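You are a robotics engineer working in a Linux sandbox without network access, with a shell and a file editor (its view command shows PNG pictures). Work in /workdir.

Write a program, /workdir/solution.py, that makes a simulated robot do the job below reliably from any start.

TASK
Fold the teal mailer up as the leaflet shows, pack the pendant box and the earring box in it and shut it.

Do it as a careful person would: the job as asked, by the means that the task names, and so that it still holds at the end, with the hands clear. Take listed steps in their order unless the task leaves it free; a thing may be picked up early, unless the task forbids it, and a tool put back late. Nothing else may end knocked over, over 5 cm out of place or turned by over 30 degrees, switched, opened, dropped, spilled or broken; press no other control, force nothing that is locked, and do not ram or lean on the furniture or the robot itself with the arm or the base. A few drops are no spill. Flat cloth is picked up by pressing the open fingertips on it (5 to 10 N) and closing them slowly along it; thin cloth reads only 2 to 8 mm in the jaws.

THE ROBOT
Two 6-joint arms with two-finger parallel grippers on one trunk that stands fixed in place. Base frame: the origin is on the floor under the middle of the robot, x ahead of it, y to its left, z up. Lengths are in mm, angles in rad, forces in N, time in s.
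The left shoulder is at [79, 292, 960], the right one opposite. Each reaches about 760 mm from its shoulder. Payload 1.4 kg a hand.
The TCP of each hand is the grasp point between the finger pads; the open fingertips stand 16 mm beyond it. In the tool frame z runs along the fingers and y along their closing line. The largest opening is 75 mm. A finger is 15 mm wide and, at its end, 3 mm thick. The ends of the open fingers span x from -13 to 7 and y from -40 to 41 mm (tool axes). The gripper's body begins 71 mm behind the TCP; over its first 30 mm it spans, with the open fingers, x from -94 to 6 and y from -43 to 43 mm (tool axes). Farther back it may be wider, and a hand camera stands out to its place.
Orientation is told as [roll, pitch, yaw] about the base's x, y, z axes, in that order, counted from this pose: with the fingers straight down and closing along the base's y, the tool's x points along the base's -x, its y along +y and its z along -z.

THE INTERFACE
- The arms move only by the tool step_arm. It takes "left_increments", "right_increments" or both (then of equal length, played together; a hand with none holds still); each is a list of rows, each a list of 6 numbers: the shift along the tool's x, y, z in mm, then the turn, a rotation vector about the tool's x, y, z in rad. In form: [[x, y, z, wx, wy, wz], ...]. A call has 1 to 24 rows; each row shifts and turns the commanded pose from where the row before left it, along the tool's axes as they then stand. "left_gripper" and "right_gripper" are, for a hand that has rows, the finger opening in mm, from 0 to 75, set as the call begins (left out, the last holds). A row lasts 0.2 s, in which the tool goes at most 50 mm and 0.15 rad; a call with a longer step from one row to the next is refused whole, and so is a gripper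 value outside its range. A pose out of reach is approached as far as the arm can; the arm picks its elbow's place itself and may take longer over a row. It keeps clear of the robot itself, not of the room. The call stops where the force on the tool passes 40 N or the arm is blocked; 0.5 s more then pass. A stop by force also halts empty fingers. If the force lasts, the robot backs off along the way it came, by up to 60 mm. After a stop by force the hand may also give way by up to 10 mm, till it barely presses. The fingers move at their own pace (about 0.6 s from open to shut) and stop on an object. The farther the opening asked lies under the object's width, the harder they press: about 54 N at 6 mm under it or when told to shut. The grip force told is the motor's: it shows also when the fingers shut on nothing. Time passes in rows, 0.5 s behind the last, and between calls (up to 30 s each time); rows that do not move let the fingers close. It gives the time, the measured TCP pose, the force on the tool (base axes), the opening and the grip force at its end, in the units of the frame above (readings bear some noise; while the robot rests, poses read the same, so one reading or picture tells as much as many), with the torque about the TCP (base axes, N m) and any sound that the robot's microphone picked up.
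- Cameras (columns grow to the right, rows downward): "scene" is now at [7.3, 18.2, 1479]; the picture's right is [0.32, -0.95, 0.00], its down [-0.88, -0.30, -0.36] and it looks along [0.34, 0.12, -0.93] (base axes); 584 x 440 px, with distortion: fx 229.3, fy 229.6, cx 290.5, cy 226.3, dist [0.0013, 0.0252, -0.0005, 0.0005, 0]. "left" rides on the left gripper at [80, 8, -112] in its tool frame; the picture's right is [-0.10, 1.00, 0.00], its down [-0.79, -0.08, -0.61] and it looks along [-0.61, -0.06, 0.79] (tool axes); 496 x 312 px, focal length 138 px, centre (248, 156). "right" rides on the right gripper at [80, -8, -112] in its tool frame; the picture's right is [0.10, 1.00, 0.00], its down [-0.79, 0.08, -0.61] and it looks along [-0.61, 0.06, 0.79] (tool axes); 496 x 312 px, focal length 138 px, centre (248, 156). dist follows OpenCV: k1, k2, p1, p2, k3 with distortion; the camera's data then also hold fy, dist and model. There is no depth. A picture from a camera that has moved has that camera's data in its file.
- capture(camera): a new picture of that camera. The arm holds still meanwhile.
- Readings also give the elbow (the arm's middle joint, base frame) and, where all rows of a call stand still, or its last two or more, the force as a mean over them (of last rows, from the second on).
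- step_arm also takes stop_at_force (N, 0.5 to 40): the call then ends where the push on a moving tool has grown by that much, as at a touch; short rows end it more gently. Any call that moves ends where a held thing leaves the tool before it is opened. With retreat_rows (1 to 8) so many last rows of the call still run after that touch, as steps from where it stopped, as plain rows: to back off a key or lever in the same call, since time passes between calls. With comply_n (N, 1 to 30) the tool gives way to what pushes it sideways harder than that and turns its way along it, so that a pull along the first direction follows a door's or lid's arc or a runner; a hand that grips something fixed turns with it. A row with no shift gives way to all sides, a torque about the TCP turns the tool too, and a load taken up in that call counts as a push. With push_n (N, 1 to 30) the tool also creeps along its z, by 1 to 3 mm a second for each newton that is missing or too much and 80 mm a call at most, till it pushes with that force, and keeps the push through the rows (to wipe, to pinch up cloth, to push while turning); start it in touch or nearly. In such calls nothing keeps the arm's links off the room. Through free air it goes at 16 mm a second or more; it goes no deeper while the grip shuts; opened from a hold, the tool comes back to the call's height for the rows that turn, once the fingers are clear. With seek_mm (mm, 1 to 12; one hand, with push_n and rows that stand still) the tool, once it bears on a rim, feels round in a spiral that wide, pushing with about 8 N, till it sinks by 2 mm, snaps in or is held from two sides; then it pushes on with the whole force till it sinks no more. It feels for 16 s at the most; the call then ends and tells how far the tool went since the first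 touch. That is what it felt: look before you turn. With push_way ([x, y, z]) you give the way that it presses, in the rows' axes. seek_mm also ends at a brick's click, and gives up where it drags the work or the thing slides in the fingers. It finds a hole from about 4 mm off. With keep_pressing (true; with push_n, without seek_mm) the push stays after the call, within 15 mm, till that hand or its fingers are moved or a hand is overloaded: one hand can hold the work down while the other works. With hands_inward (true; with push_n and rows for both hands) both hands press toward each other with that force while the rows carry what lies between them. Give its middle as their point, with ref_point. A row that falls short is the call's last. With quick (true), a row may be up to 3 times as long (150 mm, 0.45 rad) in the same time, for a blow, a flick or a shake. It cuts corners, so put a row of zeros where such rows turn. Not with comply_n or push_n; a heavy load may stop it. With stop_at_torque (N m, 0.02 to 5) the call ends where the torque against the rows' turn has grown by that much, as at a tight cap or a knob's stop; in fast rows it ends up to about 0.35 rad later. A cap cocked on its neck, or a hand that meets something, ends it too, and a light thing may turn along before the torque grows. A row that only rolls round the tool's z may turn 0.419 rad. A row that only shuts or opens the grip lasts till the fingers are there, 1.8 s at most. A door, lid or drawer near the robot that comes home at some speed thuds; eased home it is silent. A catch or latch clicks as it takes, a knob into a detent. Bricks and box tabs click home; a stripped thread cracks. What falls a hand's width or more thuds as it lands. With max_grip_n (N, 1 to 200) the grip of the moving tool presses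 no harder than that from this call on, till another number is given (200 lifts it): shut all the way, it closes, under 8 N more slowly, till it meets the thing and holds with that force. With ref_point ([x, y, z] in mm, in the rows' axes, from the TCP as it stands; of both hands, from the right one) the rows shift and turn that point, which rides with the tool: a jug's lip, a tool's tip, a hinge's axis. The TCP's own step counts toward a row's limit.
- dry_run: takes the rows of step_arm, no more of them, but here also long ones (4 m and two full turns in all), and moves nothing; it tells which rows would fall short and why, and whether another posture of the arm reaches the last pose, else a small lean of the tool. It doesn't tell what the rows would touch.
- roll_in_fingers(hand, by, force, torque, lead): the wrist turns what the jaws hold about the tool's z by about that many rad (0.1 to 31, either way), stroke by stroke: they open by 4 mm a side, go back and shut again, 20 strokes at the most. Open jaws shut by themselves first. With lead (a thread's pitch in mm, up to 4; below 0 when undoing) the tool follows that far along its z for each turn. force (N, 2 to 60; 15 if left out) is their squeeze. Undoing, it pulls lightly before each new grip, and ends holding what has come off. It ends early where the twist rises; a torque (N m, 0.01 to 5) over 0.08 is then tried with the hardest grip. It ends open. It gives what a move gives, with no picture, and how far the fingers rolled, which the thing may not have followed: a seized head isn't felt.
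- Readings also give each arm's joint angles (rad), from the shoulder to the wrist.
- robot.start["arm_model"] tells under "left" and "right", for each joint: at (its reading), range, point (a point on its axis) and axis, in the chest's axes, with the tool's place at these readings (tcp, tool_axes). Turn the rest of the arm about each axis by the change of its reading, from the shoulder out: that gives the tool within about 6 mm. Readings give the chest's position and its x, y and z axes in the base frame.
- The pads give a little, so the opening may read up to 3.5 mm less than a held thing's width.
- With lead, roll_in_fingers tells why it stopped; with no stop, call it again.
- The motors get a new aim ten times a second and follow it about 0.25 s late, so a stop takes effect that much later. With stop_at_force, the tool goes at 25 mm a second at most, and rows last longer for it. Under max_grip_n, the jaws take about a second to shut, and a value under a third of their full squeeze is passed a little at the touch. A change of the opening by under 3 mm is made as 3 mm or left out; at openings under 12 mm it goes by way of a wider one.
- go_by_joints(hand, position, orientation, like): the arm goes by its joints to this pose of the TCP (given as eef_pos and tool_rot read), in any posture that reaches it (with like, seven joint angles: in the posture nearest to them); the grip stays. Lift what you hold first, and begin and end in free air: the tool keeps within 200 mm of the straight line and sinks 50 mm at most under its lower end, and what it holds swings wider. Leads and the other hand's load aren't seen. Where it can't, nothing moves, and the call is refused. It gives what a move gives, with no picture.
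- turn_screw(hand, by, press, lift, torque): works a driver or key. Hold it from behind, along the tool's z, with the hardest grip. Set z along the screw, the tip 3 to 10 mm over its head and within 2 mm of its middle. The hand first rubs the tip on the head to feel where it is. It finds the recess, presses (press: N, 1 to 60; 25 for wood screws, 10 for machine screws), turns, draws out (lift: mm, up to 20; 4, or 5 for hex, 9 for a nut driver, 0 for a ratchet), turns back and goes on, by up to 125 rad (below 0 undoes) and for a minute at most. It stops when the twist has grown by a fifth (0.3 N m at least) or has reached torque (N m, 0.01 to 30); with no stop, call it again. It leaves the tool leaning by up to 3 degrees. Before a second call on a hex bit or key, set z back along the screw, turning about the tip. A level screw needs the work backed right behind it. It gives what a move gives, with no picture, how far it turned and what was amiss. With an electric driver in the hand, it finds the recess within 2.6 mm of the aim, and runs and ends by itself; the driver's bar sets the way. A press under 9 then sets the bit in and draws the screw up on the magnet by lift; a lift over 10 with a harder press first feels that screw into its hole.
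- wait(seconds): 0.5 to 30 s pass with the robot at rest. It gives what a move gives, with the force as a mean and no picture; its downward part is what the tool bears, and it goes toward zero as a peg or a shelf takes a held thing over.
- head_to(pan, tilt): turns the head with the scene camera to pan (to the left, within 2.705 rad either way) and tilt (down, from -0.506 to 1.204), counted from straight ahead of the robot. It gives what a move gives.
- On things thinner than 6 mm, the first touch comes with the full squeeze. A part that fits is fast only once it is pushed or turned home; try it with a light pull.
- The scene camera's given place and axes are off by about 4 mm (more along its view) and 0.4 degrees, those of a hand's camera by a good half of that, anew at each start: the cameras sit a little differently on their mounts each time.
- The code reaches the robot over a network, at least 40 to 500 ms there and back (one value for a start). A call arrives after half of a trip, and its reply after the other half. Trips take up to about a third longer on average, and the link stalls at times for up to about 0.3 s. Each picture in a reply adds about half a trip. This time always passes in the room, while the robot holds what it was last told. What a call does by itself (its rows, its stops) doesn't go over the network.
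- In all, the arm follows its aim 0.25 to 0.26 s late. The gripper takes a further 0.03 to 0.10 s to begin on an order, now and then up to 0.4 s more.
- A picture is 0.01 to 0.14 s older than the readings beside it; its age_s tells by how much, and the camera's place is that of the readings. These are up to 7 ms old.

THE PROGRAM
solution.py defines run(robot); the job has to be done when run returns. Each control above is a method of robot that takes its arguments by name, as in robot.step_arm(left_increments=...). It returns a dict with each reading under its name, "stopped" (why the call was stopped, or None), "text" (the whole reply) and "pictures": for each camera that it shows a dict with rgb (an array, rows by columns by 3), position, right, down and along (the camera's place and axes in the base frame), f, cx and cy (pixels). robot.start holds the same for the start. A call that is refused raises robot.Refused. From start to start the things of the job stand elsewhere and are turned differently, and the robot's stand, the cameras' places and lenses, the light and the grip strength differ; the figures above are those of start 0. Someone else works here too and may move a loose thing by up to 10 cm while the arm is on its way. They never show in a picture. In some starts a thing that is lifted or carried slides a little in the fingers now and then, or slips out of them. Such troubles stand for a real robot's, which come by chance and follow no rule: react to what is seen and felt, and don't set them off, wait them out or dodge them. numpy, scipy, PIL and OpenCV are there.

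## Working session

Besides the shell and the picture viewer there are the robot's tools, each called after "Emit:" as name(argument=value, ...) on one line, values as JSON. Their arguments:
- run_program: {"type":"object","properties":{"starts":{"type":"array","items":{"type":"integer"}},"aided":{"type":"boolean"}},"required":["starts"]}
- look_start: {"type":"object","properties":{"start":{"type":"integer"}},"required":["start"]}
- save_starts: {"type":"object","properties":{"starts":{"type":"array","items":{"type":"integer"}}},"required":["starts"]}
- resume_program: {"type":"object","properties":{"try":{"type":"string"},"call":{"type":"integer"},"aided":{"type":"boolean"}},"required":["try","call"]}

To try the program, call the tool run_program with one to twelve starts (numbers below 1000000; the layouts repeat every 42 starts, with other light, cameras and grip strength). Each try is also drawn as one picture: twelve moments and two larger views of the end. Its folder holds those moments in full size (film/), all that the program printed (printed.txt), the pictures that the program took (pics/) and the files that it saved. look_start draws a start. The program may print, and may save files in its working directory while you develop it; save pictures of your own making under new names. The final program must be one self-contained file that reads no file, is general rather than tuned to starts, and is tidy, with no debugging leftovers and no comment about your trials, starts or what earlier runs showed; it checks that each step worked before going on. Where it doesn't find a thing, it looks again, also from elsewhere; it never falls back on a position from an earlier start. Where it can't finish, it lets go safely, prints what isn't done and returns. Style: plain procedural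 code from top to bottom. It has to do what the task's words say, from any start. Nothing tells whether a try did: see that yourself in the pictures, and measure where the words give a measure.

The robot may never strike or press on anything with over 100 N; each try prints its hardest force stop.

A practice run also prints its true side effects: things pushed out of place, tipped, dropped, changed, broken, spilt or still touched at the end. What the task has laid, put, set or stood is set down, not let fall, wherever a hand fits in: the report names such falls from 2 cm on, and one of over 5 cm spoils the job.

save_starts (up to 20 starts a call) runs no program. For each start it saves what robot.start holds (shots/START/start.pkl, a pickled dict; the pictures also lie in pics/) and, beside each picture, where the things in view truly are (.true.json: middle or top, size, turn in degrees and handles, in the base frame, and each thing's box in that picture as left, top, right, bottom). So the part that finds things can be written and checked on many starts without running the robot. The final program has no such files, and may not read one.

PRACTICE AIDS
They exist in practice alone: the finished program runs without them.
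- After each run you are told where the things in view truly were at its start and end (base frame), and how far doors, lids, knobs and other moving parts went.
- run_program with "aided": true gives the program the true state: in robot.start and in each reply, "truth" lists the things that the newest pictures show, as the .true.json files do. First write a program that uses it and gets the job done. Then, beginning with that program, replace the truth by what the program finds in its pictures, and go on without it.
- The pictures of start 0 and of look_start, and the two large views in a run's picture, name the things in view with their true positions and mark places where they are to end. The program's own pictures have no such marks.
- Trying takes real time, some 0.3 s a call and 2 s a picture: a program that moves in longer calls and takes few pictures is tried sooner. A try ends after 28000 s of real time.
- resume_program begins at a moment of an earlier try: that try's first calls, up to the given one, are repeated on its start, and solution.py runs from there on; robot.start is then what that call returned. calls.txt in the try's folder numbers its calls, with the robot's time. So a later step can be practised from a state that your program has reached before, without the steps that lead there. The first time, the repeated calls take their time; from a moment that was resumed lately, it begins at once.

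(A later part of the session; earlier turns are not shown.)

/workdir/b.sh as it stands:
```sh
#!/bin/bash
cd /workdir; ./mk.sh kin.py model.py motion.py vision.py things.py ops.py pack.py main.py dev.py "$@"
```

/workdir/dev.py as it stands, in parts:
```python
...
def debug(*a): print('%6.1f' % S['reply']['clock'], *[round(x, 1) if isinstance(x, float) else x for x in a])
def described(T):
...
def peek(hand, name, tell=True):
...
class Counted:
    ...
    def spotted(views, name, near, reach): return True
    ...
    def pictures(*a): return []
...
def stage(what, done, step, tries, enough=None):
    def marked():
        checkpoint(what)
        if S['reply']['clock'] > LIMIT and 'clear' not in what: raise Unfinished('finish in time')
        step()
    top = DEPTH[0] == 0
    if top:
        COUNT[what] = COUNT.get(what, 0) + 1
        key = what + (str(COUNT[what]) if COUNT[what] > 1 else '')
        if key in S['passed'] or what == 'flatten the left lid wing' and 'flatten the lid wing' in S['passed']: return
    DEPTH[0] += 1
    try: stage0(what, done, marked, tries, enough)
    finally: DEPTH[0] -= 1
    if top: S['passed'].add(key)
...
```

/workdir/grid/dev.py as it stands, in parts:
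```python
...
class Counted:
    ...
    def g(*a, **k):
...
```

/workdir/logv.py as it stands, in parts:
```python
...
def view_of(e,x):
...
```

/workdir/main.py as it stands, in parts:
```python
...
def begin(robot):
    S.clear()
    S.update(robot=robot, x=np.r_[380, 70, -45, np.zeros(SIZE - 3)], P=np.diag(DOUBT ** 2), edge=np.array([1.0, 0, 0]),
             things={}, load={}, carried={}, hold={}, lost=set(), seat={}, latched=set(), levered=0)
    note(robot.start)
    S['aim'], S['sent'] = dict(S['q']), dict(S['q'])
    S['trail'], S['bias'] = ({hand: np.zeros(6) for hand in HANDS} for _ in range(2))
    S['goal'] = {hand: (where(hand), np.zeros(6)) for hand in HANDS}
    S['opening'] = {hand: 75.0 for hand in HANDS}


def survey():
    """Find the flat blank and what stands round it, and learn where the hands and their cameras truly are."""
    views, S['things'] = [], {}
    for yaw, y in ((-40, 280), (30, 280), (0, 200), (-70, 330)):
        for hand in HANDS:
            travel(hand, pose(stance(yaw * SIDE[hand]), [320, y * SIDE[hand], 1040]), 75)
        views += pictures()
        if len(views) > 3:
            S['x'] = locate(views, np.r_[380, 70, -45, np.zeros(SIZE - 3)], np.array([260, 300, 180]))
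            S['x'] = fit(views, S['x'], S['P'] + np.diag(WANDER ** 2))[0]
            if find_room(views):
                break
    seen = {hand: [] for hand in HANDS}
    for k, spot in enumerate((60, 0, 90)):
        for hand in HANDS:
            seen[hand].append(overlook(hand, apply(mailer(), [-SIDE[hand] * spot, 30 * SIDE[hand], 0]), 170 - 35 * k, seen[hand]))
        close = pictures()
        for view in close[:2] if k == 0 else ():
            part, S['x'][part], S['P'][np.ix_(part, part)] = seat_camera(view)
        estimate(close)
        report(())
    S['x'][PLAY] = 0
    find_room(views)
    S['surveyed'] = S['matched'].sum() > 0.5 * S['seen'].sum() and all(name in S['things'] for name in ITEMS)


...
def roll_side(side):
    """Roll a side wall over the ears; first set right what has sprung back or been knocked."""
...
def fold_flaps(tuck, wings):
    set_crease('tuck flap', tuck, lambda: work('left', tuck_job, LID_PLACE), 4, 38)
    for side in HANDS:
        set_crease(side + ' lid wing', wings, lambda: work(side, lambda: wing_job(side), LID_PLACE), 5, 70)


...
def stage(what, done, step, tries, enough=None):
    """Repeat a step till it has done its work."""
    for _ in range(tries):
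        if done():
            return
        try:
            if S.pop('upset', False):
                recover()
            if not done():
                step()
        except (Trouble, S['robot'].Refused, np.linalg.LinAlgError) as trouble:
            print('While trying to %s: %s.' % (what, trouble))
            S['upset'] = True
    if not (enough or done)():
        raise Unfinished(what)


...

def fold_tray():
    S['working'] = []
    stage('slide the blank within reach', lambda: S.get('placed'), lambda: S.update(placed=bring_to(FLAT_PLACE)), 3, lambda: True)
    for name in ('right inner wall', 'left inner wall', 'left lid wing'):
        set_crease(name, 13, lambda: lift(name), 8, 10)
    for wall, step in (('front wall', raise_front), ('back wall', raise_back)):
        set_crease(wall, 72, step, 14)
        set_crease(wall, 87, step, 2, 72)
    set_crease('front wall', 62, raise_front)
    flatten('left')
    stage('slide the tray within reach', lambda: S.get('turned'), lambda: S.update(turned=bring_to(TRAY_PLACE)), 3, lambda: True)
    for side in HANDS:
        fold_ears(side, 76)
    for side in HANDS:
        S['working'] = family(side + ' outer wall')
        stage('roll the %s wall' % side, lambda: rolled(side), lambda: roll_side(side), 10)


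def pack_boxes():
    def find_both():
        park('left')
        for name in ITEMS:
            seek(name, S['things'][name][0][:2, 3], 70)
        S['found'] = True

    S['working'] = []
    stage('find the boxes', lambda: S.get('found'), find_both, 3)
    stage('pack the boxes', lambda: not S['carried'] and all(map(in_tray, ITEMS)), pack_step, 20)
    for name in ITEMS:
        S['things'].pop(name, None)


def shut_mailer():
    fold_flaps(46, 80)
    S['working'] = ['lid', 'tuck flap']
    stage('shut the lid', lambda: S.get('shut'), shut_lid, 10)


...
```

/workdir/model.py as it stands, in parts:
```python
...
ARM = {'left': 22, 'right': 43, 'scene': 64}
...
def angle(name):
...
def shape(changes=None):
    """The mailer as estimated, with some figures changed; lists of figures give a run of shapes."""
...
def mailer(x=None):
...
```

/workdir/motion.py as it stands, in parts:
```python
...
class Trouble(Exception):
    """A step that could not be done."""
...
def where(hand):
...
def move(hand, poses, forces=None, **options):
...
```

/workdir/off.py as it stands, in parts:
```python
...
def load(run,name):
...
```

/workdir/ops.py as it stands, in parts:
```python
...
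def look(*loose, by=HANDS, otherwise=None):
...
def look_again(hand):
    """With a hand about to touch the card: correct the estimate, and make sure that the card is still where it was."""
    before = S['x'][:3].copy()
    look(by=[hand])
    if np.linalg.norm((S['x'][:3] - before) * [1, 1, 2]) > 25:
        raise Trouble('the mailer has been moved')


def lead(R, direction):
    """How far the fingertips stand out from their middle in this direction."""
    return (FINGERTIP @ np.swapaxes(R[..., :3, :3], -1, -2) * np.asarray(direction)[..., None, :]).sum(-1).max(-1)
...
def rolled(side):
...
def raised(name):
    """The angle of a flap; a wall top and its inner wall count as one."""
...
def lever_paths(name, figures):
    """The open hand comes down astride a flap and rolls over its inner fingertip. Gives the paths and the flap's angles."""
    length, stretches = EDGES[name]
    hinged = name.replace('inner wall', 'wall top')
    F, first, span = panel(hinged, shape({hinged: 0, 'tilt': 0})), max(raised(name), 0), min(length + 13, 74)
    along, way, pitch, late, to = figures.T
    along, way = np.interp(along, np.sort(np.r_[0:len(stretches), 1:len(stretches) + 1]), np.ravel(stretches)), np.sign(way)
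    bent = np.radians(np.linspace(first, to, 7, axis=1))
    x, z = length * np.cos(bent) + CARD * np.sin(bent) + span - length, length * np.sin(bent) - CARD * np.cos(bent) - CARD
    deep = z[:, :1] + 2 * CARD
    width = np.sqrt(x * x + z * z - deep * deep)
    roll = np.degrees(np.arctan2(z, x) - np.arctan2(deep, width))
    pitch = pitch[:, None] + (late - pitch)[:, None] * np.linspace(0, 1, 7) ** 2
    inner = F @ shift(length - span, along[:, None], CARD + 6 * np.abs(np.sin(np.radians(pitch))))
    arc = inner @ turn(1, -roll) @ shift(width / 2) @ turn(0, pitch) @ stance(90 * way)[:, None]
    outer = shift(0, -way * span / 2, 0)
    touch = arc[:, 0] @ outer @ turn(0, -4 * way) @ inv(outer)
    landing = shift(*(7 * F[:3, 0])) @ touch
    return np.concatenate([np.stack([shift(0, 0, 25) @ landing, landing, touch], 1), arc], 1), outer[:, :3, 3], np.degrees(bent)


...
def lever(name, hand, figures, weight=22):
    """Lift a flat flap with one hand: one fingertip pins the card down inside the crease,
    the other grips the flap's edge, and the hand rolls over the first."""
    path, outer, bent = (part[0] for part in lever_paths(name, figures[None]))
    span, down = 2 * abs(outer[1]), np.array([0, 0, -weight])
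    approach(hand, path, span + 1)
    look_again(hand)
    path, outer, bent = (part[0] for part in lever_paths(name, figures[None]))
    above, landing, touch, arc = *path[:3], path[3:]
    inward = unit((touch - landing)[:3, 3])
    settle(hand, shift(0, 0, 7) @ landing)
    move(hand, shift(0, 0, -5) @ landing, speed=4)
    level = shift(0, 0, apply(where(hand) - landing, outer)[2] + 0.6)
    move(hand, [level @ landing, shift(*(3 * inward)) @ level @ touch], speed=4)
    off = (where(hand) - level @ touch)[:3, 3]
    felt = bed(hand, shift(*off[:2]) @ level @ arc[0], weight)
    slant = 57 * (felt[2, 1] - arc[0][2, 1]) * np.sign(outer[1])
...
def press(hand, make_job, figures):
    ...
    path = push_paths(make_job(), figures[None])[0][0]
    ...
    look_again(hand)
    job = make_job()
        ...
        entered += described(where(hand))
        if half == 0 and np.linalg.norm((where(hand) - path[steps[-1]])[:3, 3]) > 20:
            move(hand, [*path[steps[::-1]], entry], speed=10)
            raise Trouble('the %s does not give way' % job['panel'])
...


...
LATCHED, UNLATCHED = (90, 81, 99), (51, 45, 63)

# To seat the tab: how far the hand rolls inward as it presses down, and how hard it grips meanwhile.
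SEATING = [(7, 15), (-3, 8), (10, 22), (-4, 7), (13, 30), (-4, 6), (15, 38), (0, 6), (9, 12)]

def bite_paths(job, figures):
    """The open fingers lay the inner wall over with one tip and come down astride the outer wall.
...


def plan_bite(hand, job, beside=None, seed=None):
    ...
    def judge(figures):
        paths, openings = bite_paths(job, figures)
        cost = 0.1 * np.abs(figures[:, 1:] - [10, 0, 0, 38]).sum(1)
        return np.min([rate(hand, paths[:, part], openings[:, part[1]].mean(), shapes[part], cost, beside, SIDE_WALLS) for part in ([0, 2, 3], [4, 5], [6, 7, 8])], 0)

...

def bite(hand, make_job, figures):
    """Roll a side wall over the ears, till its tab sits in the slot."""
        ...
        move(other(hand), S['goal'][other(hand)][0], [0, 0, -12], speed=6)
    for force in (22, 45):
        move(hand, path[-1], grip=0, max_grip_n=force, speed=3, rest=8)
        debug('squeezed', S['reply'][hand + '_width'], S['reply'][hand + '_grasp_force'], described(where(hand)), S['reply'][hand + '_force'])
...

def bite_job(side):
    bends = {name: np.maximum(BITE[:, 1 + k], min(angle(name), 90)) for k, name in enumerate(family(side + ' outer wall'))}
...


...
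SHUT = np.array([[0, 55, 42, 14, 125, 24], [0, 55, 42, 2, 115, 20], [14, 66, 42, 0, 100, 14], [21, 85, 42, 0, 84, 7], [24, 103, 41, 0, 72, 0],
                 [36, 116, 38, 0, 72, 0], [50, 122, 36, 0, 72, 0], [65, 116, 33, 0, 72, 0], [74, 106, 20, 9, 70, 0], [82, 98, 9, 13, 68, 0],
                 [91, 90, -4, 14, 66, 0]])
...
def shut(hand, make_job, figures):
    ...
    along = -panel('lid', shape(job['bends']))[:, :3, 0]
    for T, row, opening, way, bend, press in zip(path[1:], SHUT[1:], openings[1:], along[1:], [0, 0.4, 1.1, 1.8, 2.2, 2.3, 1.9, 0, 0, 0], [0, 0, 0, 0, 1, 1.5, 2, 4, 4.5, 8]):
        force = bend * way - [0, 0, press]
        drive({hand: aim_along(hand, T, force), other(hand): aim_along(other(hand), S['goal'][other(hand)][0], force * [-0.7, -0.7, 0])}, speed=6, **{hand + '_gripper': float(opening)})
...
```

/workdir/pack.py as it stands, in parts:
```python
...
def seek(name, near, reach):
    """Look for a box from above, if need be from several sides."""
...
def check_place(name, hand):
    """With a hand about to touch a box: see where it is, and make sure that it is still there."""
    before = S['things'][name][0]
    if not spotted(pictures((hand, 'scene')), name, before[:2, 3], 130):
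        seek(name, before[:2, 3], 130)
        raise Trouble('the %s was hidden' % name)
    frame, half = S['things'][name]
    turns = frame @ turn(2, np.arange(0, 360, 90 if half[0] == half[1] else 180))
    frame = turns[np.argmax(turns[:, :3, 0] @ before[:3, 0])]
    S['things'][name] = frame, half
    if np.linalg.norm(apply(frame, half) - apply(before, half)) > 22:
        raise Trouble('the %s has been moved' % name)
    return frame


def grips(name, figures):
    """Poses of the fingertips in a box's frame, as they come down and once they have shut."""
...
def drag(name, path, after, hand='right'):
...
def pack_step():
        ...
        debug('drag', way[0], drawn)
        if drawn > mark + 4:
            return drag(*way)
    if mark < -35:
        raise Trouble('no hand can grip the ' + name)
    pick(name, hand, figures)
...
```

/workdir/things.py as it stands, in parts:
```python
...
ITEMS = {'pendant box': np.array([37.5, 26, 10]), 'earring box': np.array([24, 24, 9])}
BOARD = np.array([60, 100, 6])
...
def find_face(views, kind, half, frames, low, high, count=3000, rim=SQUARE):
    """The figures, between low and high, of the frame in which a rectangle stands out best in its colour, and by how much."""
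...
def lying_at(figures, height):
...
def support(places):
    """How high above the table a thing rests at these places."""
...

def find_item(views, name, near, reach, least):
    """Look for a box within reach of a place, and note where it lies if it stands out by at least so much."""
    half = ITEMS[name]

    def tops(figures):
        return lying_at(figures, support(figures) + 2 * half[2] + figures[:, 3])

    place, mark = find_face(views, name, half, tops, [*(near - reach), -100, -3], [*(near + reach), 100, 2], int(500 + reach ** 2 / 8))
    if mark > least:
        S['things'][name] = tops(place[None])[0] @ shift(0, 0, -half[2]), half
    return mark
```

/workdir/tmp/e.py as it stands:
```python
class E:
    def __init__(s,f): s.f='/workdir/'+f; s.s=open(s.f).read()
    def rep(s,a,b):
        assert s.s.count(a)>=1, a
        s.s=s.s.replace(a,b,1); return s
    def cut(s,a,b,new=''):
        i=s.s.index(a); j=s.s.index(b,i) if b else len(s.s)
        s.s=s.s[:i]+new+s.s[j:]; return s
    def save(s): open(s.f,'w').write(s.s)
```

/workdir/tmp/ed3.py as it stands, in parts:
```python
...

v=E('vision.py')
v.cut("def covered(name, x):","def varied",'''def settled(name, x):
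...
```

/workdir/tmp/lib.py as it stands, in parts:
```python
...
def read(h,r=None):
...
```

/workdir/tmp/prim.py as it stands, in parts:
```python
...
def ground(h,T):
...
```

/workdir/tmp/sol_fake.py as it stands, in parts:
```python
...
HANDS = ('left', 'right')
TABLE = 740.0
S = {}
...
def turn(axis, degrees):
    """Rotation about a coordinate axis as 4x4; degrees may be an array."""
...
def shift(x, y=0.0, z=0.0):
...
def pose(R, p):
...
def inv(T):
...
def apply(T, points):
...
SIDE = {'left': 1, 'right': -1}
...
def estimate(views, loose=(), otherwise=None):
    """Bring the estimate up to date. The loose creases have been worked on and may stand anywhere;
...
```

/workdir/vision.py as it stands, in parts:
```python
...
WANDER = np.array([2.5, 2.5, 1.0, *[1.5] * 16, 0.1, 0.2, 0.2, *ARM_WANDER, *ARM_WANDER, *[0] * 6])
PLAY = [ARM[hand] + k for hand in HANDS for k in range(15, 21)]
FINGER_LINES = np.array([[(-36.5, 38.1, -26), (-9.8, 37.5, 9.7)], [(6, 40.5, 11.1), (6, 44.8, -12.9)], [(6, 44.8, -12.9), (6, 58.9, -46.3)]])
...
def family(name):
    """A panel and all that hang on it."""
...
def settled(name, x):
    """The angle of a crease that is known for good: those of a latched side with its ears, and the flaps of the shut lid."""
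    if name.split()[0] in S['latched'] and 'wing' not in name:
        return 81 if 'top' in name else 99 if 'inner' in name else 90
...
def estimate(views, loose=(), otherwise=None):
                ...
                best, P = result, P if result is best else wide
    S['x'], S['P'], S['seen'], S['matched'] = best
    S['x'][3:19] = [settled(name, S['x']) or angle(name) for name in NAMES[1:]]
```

```bash
cd /workdir/tmp && export OMP_NUM_THREADS=1 OPENBLAS_NUM_THREADS=1 && python3 - <<'E'
from e import E
E('things.py').cut('''def find_item(views, name, near, reach, least):''','''    if mark > least:
        S['things'][name] = tops''','''def find_item(views, name, near, reach, least):
    """Look for a box within reach of a place, and note where it lies if it stands out by at least so much.
    The board's place may be mistaken, so the box is tried both on it and off it."""
    half = ITEMS[name]

    def best(ground, penalty):
        def tops(figures):
            return lying_at(figures, ground(figures) + 2 * half[2] + figures[:, 3])

        place, mark = find_face(views, name, half, tops, [*(near - reach), -100, -3], [*(near + reach), 100, 2], int(500 + reach ** 2 / 8))
        return mark - penalty, tops(place[None])[0]

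    mark, top = max(best(support, 0), best(lambda figures: 2 * BOARD[2] - support(figures), 0.05), key=lambda found: found[0])
''').rep("= tops(place[None])[0] @ shift(0, 0, -half[2]), half","= top @ shift(0, 0, -half[2]), half").save()
E('pack.py').cut('''    before = S['things'][name][0]
    if not spotted(''','''def grips(''','''    before = S['things'][name][0]
    seen = spotted(pictures((hand, 'scene')), name, before[:2, 3], 130)
    frame, half = S['things'][name]
    turns = frame @ turn(2, np.arange(0, 360, 90 if half[0] == half[1] else 180))
    frame = turns[np.argmax(turns[:, :3, 0] @ before[:3, 0])]
    S['things'][name] = frame, half
    S['hidden'] = not seen and not S.get('hidden')  # one look from elsewhere is enough for a box that the fingers hide
    if S['hidden'] or np.linalg.norm(apply(frame, half) - apply(before, half)) > 22:
        seek(name, before[:2, 3], 130)
        raise Trouble('the %s was not seen where it had been' % name)
    return frame


''').rep('''        if drawn > mark + 4:
            return drag(*way)
    if mark < -35:
        raise''','''        if drawn > max(mark + 4, -80):
            return drag(*way)
    if mark < -35:
        seek(name, S['things'][name][0][:2, 3], 130)
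        raise''').save()
E('vision.py').rep('''those of a latched side with its ears, and the flaps of the shut lid."""
''','''those of a latched side, of what it holds, and of the shut lid's flaps."""
    if name in ('front wall', 'back wall') and S['latched']:
        return 89
''').rep('''    S['x'], S['P'], S['seen'], S['matched'] = best
''','''    S['x'], S['P'], seen, matched = best
    S['fit'] = (matched.sum() + 1) / (seen.sum() + 1)
    if S['fit'] < POOR_FIT:
        S['x'], S['P'] = np.r_[S['x'][:22], x[22:]], P
''').rep('''PLAY = [ARM''','''POOR_FIT = 0.42  # with a smaller share of its edges matched, a fit tells nothing about the arms
PLAY = [ARM''').save()
E('ops.py').rep('''        raise Trouble('the mailer has been moved')
''','''        raise Trouble('the mailer has been moved')
    if S['fit'] < POOR_FIT and S['reply']['clock'] > S.get('puzzled', 0) + 120:
        S['puzzled'] = S['reply']['clock']
        raise Trouble('the mailer does not look as it should')
''').cut('''# To seat the tab''','''def bite_paths''','''# To seat the tab, in up to three goes: how far the hand rolls inward as it presses down, and how hard it grips meanwhile.
SEATING = [[(7, 15), (-3, 8), (10, 22)], [(11, 20), (-3, 8), (13, 30)], [(4, 10), (14, 26), (-4, 6), (9, 12)]]


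''').rep('''[10, 0, 0, 38]).sum(1)
''','''[10, 0, 0, 38]).sum(1) + 1.5 * np.maximum(figures[:, 1] - 33, 0)
''').cut('''    for force in (22, 45):
        move(hand, path[-1]''','''def bite_job''','''    for steps in SEATING:
        held = seat(hand, path[-1], steps)
        if S['clicked'] or S['reply'][hand + '_width'] > 24:
            break
        move(hand, held, grip=20, max_grip_n=200, speed=6)
        move(hand, shift(0, 0, 3) @ path[-1], speed=6)
    move(hand, held, speed=6)
    move(hand, held, grip=34, max_grip_n=200)
    move(hand, held @ shift(0, 0, -75), speed=12)
    S['x'][:22] = shape(dict(zip(names + ['front wall', 'back wall'], (*LATCHED, 89, 89))))
    S['unheard'][hand] = not S['clicked']
    S['latched'].add(hand)
    confirm(hand)
    look()


def confirm(side):
    """A side whose tab was not heard to click counts as latched only while it is seen to stand."""
    names = family(side + ' outer wall')
    if rolled(side) and S['unheard'][side]:
        S['latched'].remove(side)
        look(otherwise=dict(zip(names, UNLATCHED)))
        if angle(names[0]) > 80 and raised(names[2]) > 165:
            S['latched'].add(side)


''').rep('''def bite(hand, make_job, figures):''','''def seat(hand, T, steps):
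    """Squeeze the rolled wall at this pose and rock it downward till its tab clicks. Gives the pose at which the hand ends."""
    for force in (22, 45):
        move(hand, T, grip=0, max_grip_n=force, speed=3, rest=8)
        debug('squeezed', S['reply'][hand + '_width'], S['reply'][hand + '_grasp_force'], described(where(hand)), S['reply'][hand + '_force'])
        peek(hand, hand + ' inner wall')
        if S['reply'][hand + '_width'] < 10.5:
            break
    held = pose(T, where(hand)[:3, 3])
    for roll, grip in steps:
        if S['clicked'] or S['reply'][hand + '_width'] > 24:
            break
        held[2, 3] = np.clip(where(hand)[2, 3] + 2, TABLE + 11, held[2, 3])
        move(hand, pose(mailer() @ turn(1, roll * SIDE[hand]) @ inv(mailer()) @ held, held[:3, 3]), [0, 0, -17], grip=0, max_grip_n=grip, speed=3, rest=3)
        debug('seating', roll, grip, S['reply'][hand + '_width'], S['reply'][hand + '_grasp_force'], described(where(hand)), S['reply'][hand + '_force'])
        peek(hand, hand + ' inner wall')
    return held


def bite(hand, make_job, figures):''').save()
E('main.py').rep("latched=set(), levered=0)","latched=set(), unheard={}, levered=0)").rep("S['matched'].sum() > 0.5 * S['seen'].sum() and","S['fit'] > 0.5 and").cut('''    for side in HANDS:
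        S['working'] = family(side + ' outer wall')''','''def pack_boxes''','''    roll_sides()
    roll_sides()


''').rep('''def fold_tray():''','''def roll_sides():
    for side in HANDS:
        confirm(side)
        S['working'] = family(side + ' outer wall')
        stage('roll the %s wall' % side, lambda: rolled(side), lambda: roll_side(side), 10)


def fold_tray():''').rep('''def shut_mailer():
''','''def shut_mailer():
    roll_sides()
''').save()
E('dev.py').rep("if key in S['passed'] or","if False and key in S['passed'] or False and").save()
E
cd ..; grep -n "S\['seen'\]\|S\['matched'\]" *.py | grep -v solution; sed -n 22,34p dev.py; sed -n '/^def bite(/,/^def confirm/p' ops.py
```

```text
dev.py:29:    if bad or c or moved or S['matched'].sum() < .65 * S['seen'].sum(): debug('  look %d/%d' % (S['matched'].sum(), S['seen'].sum()), c, 'off %s' % d if moved else '', 'WRONG ' + ' '.join(bad) if bad else '')
lib.py:50:    if r.get('truth'): S['seen']=r['truth']
lib.py:102:    T={t['name']:t for t in S['seen']}
def report(loose):
    if FAKE or not S['true']: return
    bad = ['%s %.0f(%.0f)' % (short(n), angle(n), S['fresh']['teal mailer ' + n]['now']) for n in NAMES[1:] if 'teal mailer ' + n in S['fresh'] and abs(angle(n) - S['fresh']['teal mailer ' + n]['now']) > 4]
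    m = S['true'].get('teal mailer'); c = changes()
    d = S['x'][:3] - [*m['centre'][:2], m['yaw']] if m else S['x'][:3] * 0
    moved = np.abs(d - S.get('offset', 99)).max() > 2.5
    if moved: S['offset'] = d
    if bad or c or moved or S['matched'].sum() < .65 * S['seen'].sum(): debug('  look %d/%d' % (S['matched'].sum(), S['seen'].sum()), c, 'off %s' % d if moved else '', 'WRONG ' + ' '.join(bad) if bad else '')
    S['log'].append(dict(tag='estimate', loose=loose, x=S['x'].copy(), P=S['P'].copy()))
    for n in NAMES[1:] if S.get('cheat') else ():
        t = S['fresh'].get('teal mailer ' + n)
        if t and abs(angle(n) - t['now']) > 6: S['x'][SLOT[n]] = t['now']
    S['fresh'] = {}
def bite(hand, make_job, figures):
    """Roll a side wall over the ears, till its tab sits in the slot."""
    (path,), (openings,) = bite_paths(make_job(), figures[None])
    approach(hand, path, openings[0])
    look_again(hand)
    job = make_job()
    (path,), (openings,) = bite_paths(job, figures[None])
    names = list(job['bends'])
    debug('bite', hand, figures, openings)
    settle(hand, path[0])
    forces = faces(job)[:, :3, :3] @ [0.7, 0, 1.6] * np.array([0, 0, 0.5, 1, 1, 0.6, 0, 0, 0, 0])[:, None]
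    for T, opening, force in zip(path[1:-1], openings[1:-1], forces[1:-1]):
        move(hand, T, force, speed=8, grip=None if abs(opening - S['opening'][hand]) < 1 else opening, max_grip_n=15)
        if T is path[3] or np.allclose(T, path[3]): peek(hand, names[2])
    peek(hand, names[2])
    S['clicked'], S['x'][:22] = False, shape(dict(zip(names, UNLATCHED)))
    if S['opening'][other(hand)] == PIN:
        move(other(hand), S['goal'][other(hand)][0], [0, 0, -12], speed=6)
    for steps in SEATING:
        held = seat(hand, path[-1], steps)
        if S['clicked'] or S['reply'][hand + '_width'] > 24:
            break
        move(hand, held, grip=20, max_grip_n=200, speed=6)
        move(hand, shift(0, 0, 3) @ path[-1], speed=6)
    move(hand, held, speed=6)
    move(hand, held, grip=34, max_grip_n=200)
    move(hand, held @ shift(0, 0, -75), speed=12)
    S['x'][:22] = shape(dict(zip(names + ['front wall', 'back wall'], (*LATCHED, 89, 89))))
    S['unheard'][hand] = not S['clicked']
    S['latched'].add(hand)
    confirm(hand)
    look()


def confirm(side):
```

```bash
cd /workdir && grep -n "" runs/086_start195/out.txt | grep -B9 -A3 "passed its limit" | cut -c1-190 | grep -v "plan .* work" | head -30; for s in 169 206; do grep -n "" runs/086_start$s/out.txt | grep -B5 -A3 "does not give way" | cut -c1-170| grep -v "plan .* work"; done;  grep -n "" runs/086_start206/out.txt | grep -B6 "passed its limit" | cut -c1-150 | grep -v "plan .* work" | head -16
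```

```text
36: 281.0 plan lever front wall 11.1
37: 304.3 lever left fw to59 level -0.3 slant 1.4 risen -0.1 [1.2 5.1 1.1] [74.3 16.6 67.6  7.5 65.9  0.1]
38: 306.9   look 142/162 fw 23 at 416,56,742,-67 t0  
39: 306.9 == 194 fold the front wall
41: 335.5 pin left (-59 27 1|y81 l16>81) [0.4, 0.6, 26.3] dz -1.9 roll 0.1
42: 345.9 push right (58 -110 9|y-168 l40>-47) (58 -65 51|y-169 l37>-28) (58 -6 25|y-166 l61>-56)
43: 356.0    stamp 0.0 4.1 (62 -38 8|y-169 l48>-48) [-3.3, -3.5, 0.5]
44: 357.3    stamp 0.0 6.7 (62 -34 6|y-169 l50>-51) [-10.4, -11.3, 10.0]
45: 358.5 stopped: stopped in row 3 (right hand): the force on the tool passed its limit at 55 N (the readings are from after the stop); the commanded pose is now the measured one [] [1.4, 0
46:While trying to fold the front wall: a hand met something.
47: 361.7   look 187/233 fw 41 at 447,59,742,-51 t0  
48: 372.5   look 275/309 fw 39  
49: 372.5 == 226 fold the front wall
51: 393.1 pin left (-23 27 0|y111 l35>111) [2.3, 0.5, 24.4] dz -2.2 roll 0.1
52: 402.8   look 83/92 llw 13  
53: 402.8 push right (46 -103 28|y14 l51>-80) (46 -55 52|y20 l58>-84) (46 -6 24|y20 l66>-94)
54: 410.5 stopped: stopped in row 5 (left hand): the force on the tool passed its limit at 40 N (the readings are from after the stop); the commanded pose is now the measured one [] [-3.5, 1
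55:While trying to fold the front wall: a hand met something.
56: 413.7   look 281/296 fw 80 at 457,66,741,-48 t0  
57: 423.1   look 251/280 fw 71 at 460,68,742,-48 t0  WRONG lwt -4(0)
28: 214.5 == 132 fold the front wall
30: 243.8 pin left (-43 28 1|y101 l33>100) [-5.4, 1.5, 23.0] dz -1.0 roll 0.5
31: 253.6   look 126/129 llw 15  
32: 253.6 push right (36 -113 8|y166 l42>-37) (36 -68 50|y161 l48>-39) (36 -7 25|y140 l51>-35)
33:While trying to fold the front wall: the front wall does not give way.
34: 267.4   look 305/315 fw 21 at 408,55,742,-70 t0  
35: 276.2 == 161 fold the front wall
46: 363.1   look 213/224 at 381,43,741,-64 t0  
47: 366.9   look 211/223 at 373,35,741,-56 t0  
49: 400.2 pin left (-58 27 -0|y90 l30>89) [-4.0, 1.6, 24.8] dz -2.4 roll 0.3
50: 410.1 push right (54 -111 8|y173 l44>-45) (54 -70 49|y159 l35>-45) (54 -6 24|y151 l43>-41)
51:While trying to fold the front wall: the front wall does not give way.
52: 424.5   look 232/239 fw 21 at 384,41,742,-56 t0  
53: 438.9 == 239 fold the front wall
27: 208.3 plan lever front wall 13.0
28: 234.9 lever left fw to49 level 0.1 slant 0.9 risen -0.7 [0.5 2.7 0.4] [74.1 16.1 68.7  8.  64.8  0. ]
29: 237.9   look 87/99 fw 8 at 379,44,742,-70 t0 off [-0.4 -0.5  0.5] 
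30: 237.9 == 132 fold the front wall
31: 237.9 plan lever front wall 12.5
32: 245.1   look 120/131  off [ 2.3 -1.   0.1] 
33: 260.9 stopped: stopped in row 8 (left hand): the force on the tool passed its limit at 40 N (the readings are from after the stop); the commanded 
--
51:While trying to fold the front wall: the front wall does not give way.
52: 424.5   look 232/239 fw 21 at 384,41,742,-56 t0  
53: 438.9 == 239 fold the front wall
55: 473.7 pin left (-47 28 -0|y98 l32>97) [-2.6, 0.4, 23.0] dz -2.0 roll 0.6
56: 484.1 push right (53 -111 7|y171 l36>-55) (53 -65 50|y-170 l38>-45) (53 -6 24|y-156 l57>-61)
57: 494.1 stopped: stopped in row 3 (right hand): the force on the tool passed its limit at 40 N (the readings are from after the stop); the commanded
```

```bash
cd /workdir/tmp && export OMP_NUM_THREADS=1 OPENBLAS_NUM_THREADS=1 && python3 - <<'E'
from e import E
E('ops.py').cut('''    for steps in SEATING:
''','''    move(hand, held @ shift(0, 0, -75)''','''    held = seat(hand, path[-1], SEATING[0])
    for steps in SEATING[1:]:
        if not S['clicked'] and S['reply'][hand + '_width'] < 24:
            move(hand, held, speed=6)
            move(hand, held, grip=20, max_grip_n=200)
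            move(hand, path[-1], speed=6)
            held = seat(hand, path[-1], steps)
    move(hand, held, speed=6)
    move(hand, held, grip=min(S['reply'][hand + '_width'] + 25, 75), max_grip_n=200)
''').rep('''        if half == 0 and np.linalg.norm((where(hand) - path[steps[-1]])[:3, 3]) > 20:
            move(hand, [*path[steps[::-1]], entry], speed=10)''','''        if np.linalg.norm((where(hand) - path[steps[-1]])[:3, 3]) > 20 + 9 * half:
            move(hand, [*path[steps[-1]::-1], entry], speed=10)''').save()
E('dev.py').rep("S['matched'].sum() < .65 * S['seen'].sum(): debug('  look %d/%d' % (S['matched'].sum(), S['seen'].sum()),","S['fit'] < .65: debug('  look %d/100' % (100 * S['fit']),").save()
E
cd ..; python3 - <<'E'
import glob,re,numpy as np
# lag at the end of the second half of pushes without a stamp
P=r'\((-?\d+) (-?\d+) (-?\d+)\|'
big=[];n=0;st=[]
for f in sorted(glob.glob('runs/08[56]_start*/out.txt')):
    L=open(f).read().split('\n')
    for i,l in enumerate(L):
        if ' push ' in l and i+1<len(L):
            p=np.array(re.findall(P,l),float); g=np.array(re.findall(P,L[i+1]),float)
            if ' got ' in L[i+1] and len(g)==3:
                n+=1; d=np.linalg.norm(p[-1]-g[-1])
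                if d>16: big.append((f[5:17],l.split()[0],round(d),p[-1].tolist()))
            elif 'stamp' in L[i+1] and len(g)==1: st.append((tuple(np.sign(p[0][1:2])),tuple((g[0]-p[-1]).astype(int).tolist())))
print(n,big)
for s in (-1,1): a=np.array([d for k,d in st if k==(s,)]); print(s,len(a),np.percentile(a,[0,5,50,95,100],axis=0).T.round().tolist())
E
cat mk.sh; sed -n 1,16p kin.py; grep -n "debug\|peek\|report\|described\|short(\|item_truth" kin.py model.py motion.py vision.py things.py ops.py pack.py main.py | grep -v "^[a-z.]*:[0-9]*: *\(debug\|peek\|report\)(" | cut -c1-170
```

```text
267 [('085_start131', '1652.5', 23, [-49.0, 46.0, 113.0]), ('086_start169', '595.5', 30, [-66.0, -32.0, 24.0]), ('086_start177', '654.1', 17, [-61.0, 32.0, 18.0]), ('086_start193', '981.1', 19, [-97.0, -1.0, 53.0]), ('086_start200', '877.8', 24, [-63.0, -36.0, 24.0]), ('086_start206', '1009.4', 29, [-63.0, -32.0, 22.0])]
-1 38 [[-8.0, -6.0, -1.0, 3.0, 4.0], [-33.0, -28.0, -9.0, -1.0, 2.0], [-17.0, -5.0, 3.0, 12.0, 16.0]]
1 30 [[-4.0, -3.0, 2.0, 6.0, 8.0], [-4.0, -4.0, 0.0, 10.0, 11.0], [5.0, 10.0, 16.0, 20.0, 20.0]]
#!/bin/bash
# usage: mk.sh files...   (concatenated into solution.py, local imports dropped)
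cd /workdir; cat "$@" | grep -v '^from \(kin\|model\|motion\|ops\|dev\|vision\|steps\|pack\|things\|main\) import' > solution.py; python3 -m py_compile solution.py
import re

import numpy as np
import cv2
from scipy.spatial.transform import Rotation

HANDS = ('left', 'right')
TABLE = 740.0
S = {}


# ---------------------------------------------------------------- geometry

def turn(axis, degrees):
    """Rotation about a coordinate axis as 4x4; degrees may be an array."""
    a = np.radians(np.asarray(degrees, float))
ops.py:15:def short(n): return ''.join(w[0] for w in n.split())
ops.py:481:    entered = described(where(hand))
ops.py:487:        entered += described(where(hand))
ops.py:791:        if T is path[3] or np.allclose(T, path[3]): peek(hand, names[2])
```

```bash
cd /workdir/tmp && export OMP_NUM_THREADS=1 OPENBLAS_NUM_THREADS=1 && python3 - <<'E'
from e import E
E('ops.py').rep("[:3, 3]) > 20 + 9 * half:","[:3, 3]) > (20 if half == 0 else 26 if 'stamp' in job else 45):").save()
E
cd .. && cat > tidy.py <<'E'
"build the final program"
import re, ast, sys
HEAD = '''"""Fold the teal mailer, pack the pendant box and the earring box in it, and shut it.

A model of the card (its place and the angle of every crease) and of the arms is fitted to the pictures
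before and after each step. One hand holds the card while the other overbends a crease till it stays;
the stances for both are searched for in that model. A step that has not worked is tried again.
Lengths are in mm, angles in degrees, forces in N.
"""
'''
src = ''
for f in 'kin model motion vision things ops pack main'.split():
    text = re.sub(r'^from (kin|model|motion|ops|vision|pack|things) import \*\n', '', open(f + '.py').read(), flags=re.M)
    src += text
drop = r"^ *(debug\(|peek\(|report\(|def short\(|entered \+?= |widths \+?= |slant = 57|risen = |if T is path\[3\]).*\n"
src = re.sub(drop, '', src, flags=re.M)
def rep(a, b):
    global src
    assert src.count(a) == 1, (a, src.count(a))
    src = src.replace(a, b)
rep("for T, row, opening, way, bend, press in zip(path[1:], SHUT[1:], openings[1:], along[1:], [0, 0.4, 1.1, 1.8, 2.2, 2.3, 1.9, 0, 0, 0], [0, 0, 0, 0, 1, 1.5, 2, 4, 4.5, 8]):\n        force = bend * way - [0, 0, press]",
    "bending, pressing = [0, 0.4, 1.1, 1.8, 2.2, 2.3, 1.9, 0, 0, 0], [0, 0, 0, 0, 1, 1.5, 2, 4, 4.5, 8]\n    for T, opening, way, bend, down in zip(path[1:], openings[1:], along[1:], bending, pressing):\n        force = bend * way - [0, 0, down]")
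imports = sorted(set(re.findall(r'^(?:import|from) .*\n', src, flags=re.M)), key=lambda l: (l != 'import re\n', l.startswith('from'), l))
src = re.sub(r'^(?:import|from) .*\n', '', src, flags=re.M)
src = HEAD + imports[0] + '\n' + ''.join(imports[1:]) + '\n' + src.lstrip('\n')
src = re.sub(r'\n{4,}', '\n\n\n', src)
open(sys.argv[1], 'w').write(src)
tree = ast.parse(src)
loads = {n.id for n in ast.walk(tree) if isinstance(n, ast.Name) and isinstance(n.ctx, ast.Load)}
top = [n.name for n in tree.body if isinstance(n, ast.FunctionDef)] + [t.id for n in tree.body if isinstance(n, ast.Assign) for x in n.targets for t in ast.walk(x) if isinstance(t, ast.Name) and isinstance(t.ctx, ast.Store)]
print('unused globals', [n for n in top if n not in loads], 'twice', {n for n in top if top.count(n) > 1})
import builtins
imported = {(a.asname or a.name) for n in tree.body if isinstance(n, (ast.Import, ast.ImportFrom)) for a in n.names}
print('unused imports', imported - loads)
for f in tree.body:
    if isinstance(f, ast.FunctionDef):
        names = [n for n in ast.walk(f) if isinstance(n, ast.Name)]
        stored = {n.id for n in names if isinstance(n.ctx, ast.Store)} | {a.arg for n in ast.walk(f) if isinstance(n, ast.arguments) for a in n.args + n.kwonlyargs + [x for x in (n.vararg, n.kwarg) if x]} | {n.name for n in ast.walk(f) if isinstance(n, (ast.FunctionDef, ast.ExceptHandler)) and n is not f and n.name}
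        used = {n.id for n in names if isinstance(n.ctx, ast.Load)}
        if stored - used - {'_'}: print('unused in', f.name, stored - used - {'_'})
        if used - stored - set(top) - imported - set(dir(builtins)): print('UNDEFINED in', f.name, used - stored - set(top) - imported - set(dir(builtins)))
keys = set(re.findall(r"S\['(\w+)'\]|S\.(?:get|pop)\('(\w+)'", src)); print(len(src.split('\n')), 'lines; longest', max(map(len, src.split('\n'))))
E
python3 tidy.py tmp/final.py; sed -n 1,30p tmp/final.py; cat motion.py | sed -n 1,135p
```

```text
unused globals [] twice set()
unused imports set()
UNDEFINED in drive {'Trouble'}
UNDEFINED in route {'Trouble'}
UNDEFINED in look_again {'Trouble'}
UNDEFINED in clamp {'Trouble'}
unused in plan_lever {'way'}
unused in lever {'above'}
UNDEFINED in press {'Trouble'}
UNDEFINED in fork {'Trouble'}
UNDEFINED in shut {'Trouble'}
UNDEFINED in seek {'Trouble'}
UNDEFINED in check_place {'Trouble'}
UNDEFINED in put {'Trouble'}
UNDEFINED in pack_step {'Trouble'}
UNDEFINED in work {'Trouble'}
UNDEFINED in lift {'Trouble'}
UNDEFINED in back_off {'Trouble'}
UNDEFINED in stage {'Trouble', 'Unfinished'}
UNDEFINED in run {'Unfinished'}
2388 lines; longest 185
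"""Fold the teal mailer, pack the pendant box and the earring box in it, and shut it.

A model of the card (its place and the angle of every crease) and of the arms is fitted to the pictures
before and after each step. One hand holds the card while the other overbends a crease till it stays;
the stances for both are searched for in that model. A step that has not worked is tried again.
Lengths are in mm, angles in degrees, forces in N.
"""
import re

import cv2
import numpy as np
from scipy.optimize import least_squares
from scipy.spatial.transform import Rotation

HANDS = ('left', 'right')
TABLE = 740.0
S = {}


# ---------------------------------------------------------------- geometry

def turn(axis, degrees):
    """Rotation about a coordinate axis as 4x4; degrees may be an array."""
    a = np.radians(np.asarray(degrees, float))
    i, j = (axis + 1) % 3, (axis + 2) % 3
    T = np.zeros(a.shape + (4, 4)) + np.eye(4)
    T[..., i, i] = T[..., j, j] = np.cos(a)
    T[..., j, i] = np.sin(a)
    T[..., i, j] = -np.sin(a)
    return T
from model import *


# ---------------------------------------------------------------- moving

STIFFNESS = np.array([400, 400, 400, 10, 10, 10.0])
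FRICTION = np.array([0.12, 0.22, 0.22, 0.55, 0.7, 0.55])  # degrees by which a moving joint trails its aim
RANDOM = np.random.default_rng(0)


class Trouble(Exception):
    """A step that could not be done."""


def note(reply):
    S['reply'] = reply
    S['clicked'] = S.get('clicked') or 'heard: click' in reply['text']
    S['q'] = {hand: inverse(hand, reading(reply, hand)) for hand in HANDS}
    return reply


def where(hand):
    return tip_pose(hand, S['q'][hand])


def sag(hand, q, load):
    """How far the soft joints have to be aimed past q for the hand to exert a load: force (N) and torque (N mm)."""
    J = jacobian(hand, q, apply(forward(hand, q), [0, 0, TIP]))
    return np.degrees(J @ load / 1000 / STIFFNESS)


def bearing(T, point, force):
    """The load of a force that acts at a point of the hand."""
    return np.r_[force, np.cross(T[:3, :3] @ point, force)]


def drive(paths, speed=40, rest=0, grip=None, **options):
    """Play joint paths, one for each hand in paths, at so many mm a row."""
    paths = {hand: np.vstack([S['aim'][hand], path]) for hand, path in paths.items()}
    count = max(len(path) for path in paths.values())
    paths = {hand: path[np.minimum(np.arange(count), len(path) - 1)] for hand, path in paths.items()}
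    fine = np.linspace(0, count - 1, 12 * (count - 1) + 1)
    need = np.zeros(len(fine) - 1)
    speed = np.interp(fine[1:], np.arange(1, count), np.resize(speed, count - 1))

    def at(path, t):
        return np.stack([np.interp(t, np.arange(count), path[:, j]) for j in range(6)], 1)

    for hand, path in paths.items():
        q = at(path, fine)
        T = forward(hand, q)
        step = inv(T[:-1]) @ T[1:]
        spin = Rotation.from_matrix(step[:, :3, :3]).magnitude()
        need = np.max([need, np.linalg.norm(step[:, :3, 3], axis=1) / speed, spin / np.minimum(0.105, speed / 150),
                       np.abs(np.diff(q, axis=0)).max(1) / 10], 0)
    clock = np.r_[0, np.cumsum(need + 1e-6)]
    t = np.interp(np.linspace(0, clock[-1], int(clock[-1]) + 2), clock, fine)
    t = np.r_[t, [count - 1] * rest]
    aims = {hand: at(path, t) for hand, path in paths.items()}
    for hand in paths if grip is not None else ():
        options[hand + '_gripper'] = S['opening'][hand] = float(grip)
    sent = {hand: [S['sent'][hand]] for hand in paths}
    for hand, q in aims.items():
        for aim, step in zip(q[1:], np.diff(q, axis=0)):
            S['trail'][hand] = np.clip(S['trail'][hand] + 3 * step, -FRICTION, FRICTION)
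            sent[hand].append(aim + S['trail'][hand] + S['bias'][hand])
    for first in range(0, len(t) - 1, 24):
        for hand, q in sent.items():
            T = forward(hand, np.array(q[first:first + 25]))
            options[hand + '_increments'] = [untwist(step).tolist() for step in inv(T[:-1]) @ T[1:]]
        reply = note(S['robot'].step_arm(**options))
        for hand, q in sent.items():
            S['aim'][hand], S['sent'][hand] = aims[hand][first:first + 25][-1], q[first:first + 25][-1]
        short = re.search(r'(?:as far as the arm can:|stopped in) row (\d+)', reply['text'])
        if reply['stopped'] or short:
            row = first + (int(short[1]) if short else 1)
            rest = {hand: aims[hand][min(row, len(t) - 1):] if hand in aims else S['aim'][hand] for hand in HANDS}
            for hand in HANDS if reply['stopped'] else aims:
                S['lost'].add(hand)
                S['aim'][hand] = S['sent'][hand] = S['q'][hand] if reply['stopped'] else sent[hand][row - 1]
            debug('stopped:', reply['stopped'], [l for l in reply['text'].split('\n') if 'reach' in l], reply['left_force'], reply['right_force'])
            if 'held thing' in str(reply['stopped']) and not S['load']:
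                return drive(rest, speed.min())
            S['goal'].update({hand: (where(hand), np.zeros(6)) for hand in HANDS})
            raise Trouble('a hand met something' if reply['stopped'] else 'a pose was out of reach')


def recall(hand):
    """After a stop, tell a hand in free air anew where it is."""
    if hand in S['lost']:
        T = forward(hand, S['q'][hand])
        S['aim'][hand] = S['sent'][hand] = S['q'][hand]
        S['goal'][hand] = where(hand), np.zeros(6)
        note(S['robot'].go_by_joints(hand=hand, position=T[:3, 3].tolist(),
                                     orientation=Rotation.from_matrix((T @ DOWN)[:3, :3]).as_euler('xyz').tolist()))
        S['lost'].remove(hand)


def between(A, B, count):
    spin = untwist(inv(A) @ B)[3:]
    return np.array([pose(A @ twist([0, 0, 0, *spin * t]), A[:3, 3] + t * (B - A)[:3, 3]) for t in np.linspace(0, 1, count + 1)[1:]])


def aim_along(hand, poses, forces=None):
    """Joint aims that take the fingertips straight through these poses, pressing with these forces."""
    poses = np.reshape(poses, (-1, 4, 4))
    loads = np.zeros((len(poses), 6))
    if forces is not None:
        loads[:, :np.shape(forces)[-1]] = forces
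    last, last_force = S['goal'][hand]
    path = []
    for T, force in zip(poses, loads):
        for k, P in enumerate(between(last, T, 4)):
            q = joints_for(hand, P)
            path.append(np.clip(q + sag(hand, q, last_force + (force - last_force) * (k + 1) / 4), LOW + [1, 1, -12, 1, 1, 1], HIGH - 1))
        last, last_force = T, force
    S['goal'][hand] = last, last_force


def move(hand, poses, forces=None, **options):
    drive({hand: aim_along(hand, poses, forces)}, **options)


def settle(hand, goal, within=1.5, tries=2, **options):
    """Go to a pose in free air and learn what the joints fall short by."""
    move(hand, goal, speed=20, **options)
    for _ in range(tries):
        if np.linalg.norm((goal - where(hand))[:3, 3]) > within:
            S['bias'][hand] = np.clip(S['bias'][hand] + 0.6 * (S['aim'][hand] - S['q'][hand]), -2 * FRICTION - 0.2, 2 * FRICTION + 0.2)
            move(hand, goal)


def route(hand, goal, opening):
    """A joint path to goal that keeps clear of everything: two trees are grown from its ends till they meet."""
```

```bash
cd /workdir/tmp && export OMP_NUM_THREADS=1 OPENBLAS_NUM_THREADS=1 && python3 - <<'E'
from e import E
E('ops.py').rep("        along, way, pitch, late, to = figures.T\n        cost","        along, _, pitch, late, to = figures.T\n        cost").rep("above, landing, touch, arc = *path[:3], path[3:]","landing, touch, arc = path[1], path[2], path[3:]").save()
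E('main.py').rep("np.linalg.LinAlgError","ValueError").save()
E
cd .. && sed -i 's/if isinstance(n, ast.FunctionDef)\] + \[t.id/if isinstance(n, (ast.FunctionDef, ast.ClassDef))] + [t.id/' tidy.py && python3 tidy.py tmp/final.py && cat > tmp/r4.py <<'E'
import sys; sys.path.insert(0,'/workdir')
from rp import *
import ops
def last_views(L,t):
    es=[k for k,e in enumerate(L) if e['tag']=='pic' and e['r']['clock']<=t+0.05]; k=es[-1]; g={}
    for j in es[::-1]:
        if L[j]['r']['clock']<L[k]['r']['clock']-0.01: break
        g.setdefault(L[j]['cam'],L[j])
    return list(g.values())
for run,side in [a.split(':') for a in sys.argv[1:]]:
    d='/workdir/runs/'+run; L=pickle.load(open(d+'/log.pkl','rb'))
    st=[(float(l.split()[0]),l.split()[2],l) for l in open(d+'/out.txt') if ' == ' in l]
    for key in ('find the boxes','fold the tuck flap'):
        t,call,_=[s for s in st if key in s[2]][0]
        s=pickle.load(open(d+'/state_%s.pkl'%call,'rb')); S.update(s); g=last_views(L,t)
        views=[view_of(p,s['x']) for p in g]; S.update(pickle.load(open(d+'/state_%s.pkl'%call,'rb'))); S['unheard']={side:True}
        ops.look=lambda *a,otherwise=None,**k: estimate(views,a,otherwise)
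        ops.confirm(side); print(run,side,key,[p['cam'] for p in g],'latched' if side in S['latched'] else 'OPEN',[round(angle(n)) for n in family(side+' outer wall')],'fit %.2f'%S['fit'],flush=True)
E
(timeout 170 python3 tmp/r4.py 086_start192:left 086_start187:left 086_start198:right 086_start169:left 086_start206:right > tmp/a0.txt 2>&1 & (timeout 60 python3 tmp/r1.py; timeout 110 python3 tmp/r4.py 085_start163:left 086_start177:left 086_start193:right 086_start200:right) > tmp/a1.txt 2>&1; wait); cat tmp/a0.txt tmp/a1.txt
```

```text
unused globals [] twice set()
unused imports set()
2388 lines; longest 185
086_start192 left find the boxes ['scene', 'right', 'left'] OPEN [47, 45, 61] fit 0.83
086_start192 left fold the tuck flap ['scene', 'right'] OPEN [44, 50, 60] fit 0.83
086_start187 left find the boxes ['scene', 'right', 'left'] latched [88, 80, 99] fit 0.90
086_start187 left fold the tuck flap ['scene', 'right'] latched [90, 82, 98] fit 0.80
086_start198 right find the boxes ['scene', 'right', 'left'] latched [89, 82, 98] fit 0.91
086_start198 right fold the tuck flap ['scene', 'right'] latched [90, 79, 100] fit 0.82
086_start169 left find the boxes ['scene', 'right', 'left'] latched [89, 81, 98] fit 0.94
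086_start169 left fold the tuck flap ['scene', 'right'] latched [90, 82, 98] fit 0.88
086_start206 right find the boxes ['scene', 'right', 'left'] latched [89, 79, 99] fit 0.80
086_start206 right fold the tuck flap ['scene', 'right'] latched [90, 81, 98] fit 0.79
999.1 ['right', 'scene'] 20 0.42 [ 727. -131.  764.]
999.1 ['right', 'scene'] 130 0.4 [ 730. -131.  763.]
1082.7 ['right', 'scene'] 20 0.32 [ 741. -131.  764.]
1082.7 ['right', 'scene'] 130 0.4 [ 822. -119.  747.]
085_start163 left find the boxes ['scene', 'right', 'left'] latched [89, 83, 99] fit 0.92
085_start163 left fold the tuck flap ['scene', 'left'] latched [91, 81, 99] fit 0.83
086_start177 left find the boxes ['scene', 'right', 'left'] latched [89, 83, 98] fit 0.93
086_start177 left fold the tuck flap ['scene', 'right'] latched [90, 82, 98] fit 0.84
086_start193 right find the boxes ['scene', 'right', 'left'] latched [90, 81, 99] fit 0.92
086_start193 right fold the tuck flap ['scene', 'right'] latched [91, 81, 97] fit 0.83
086_start200 right find the boxes ['scene', 'right', 'left'] latched [90, 82, 99] fit 0.89
086_start200 right fold the tuck flap ['scene', 'right'] latched [90, 83, 97] fit 0.84
```

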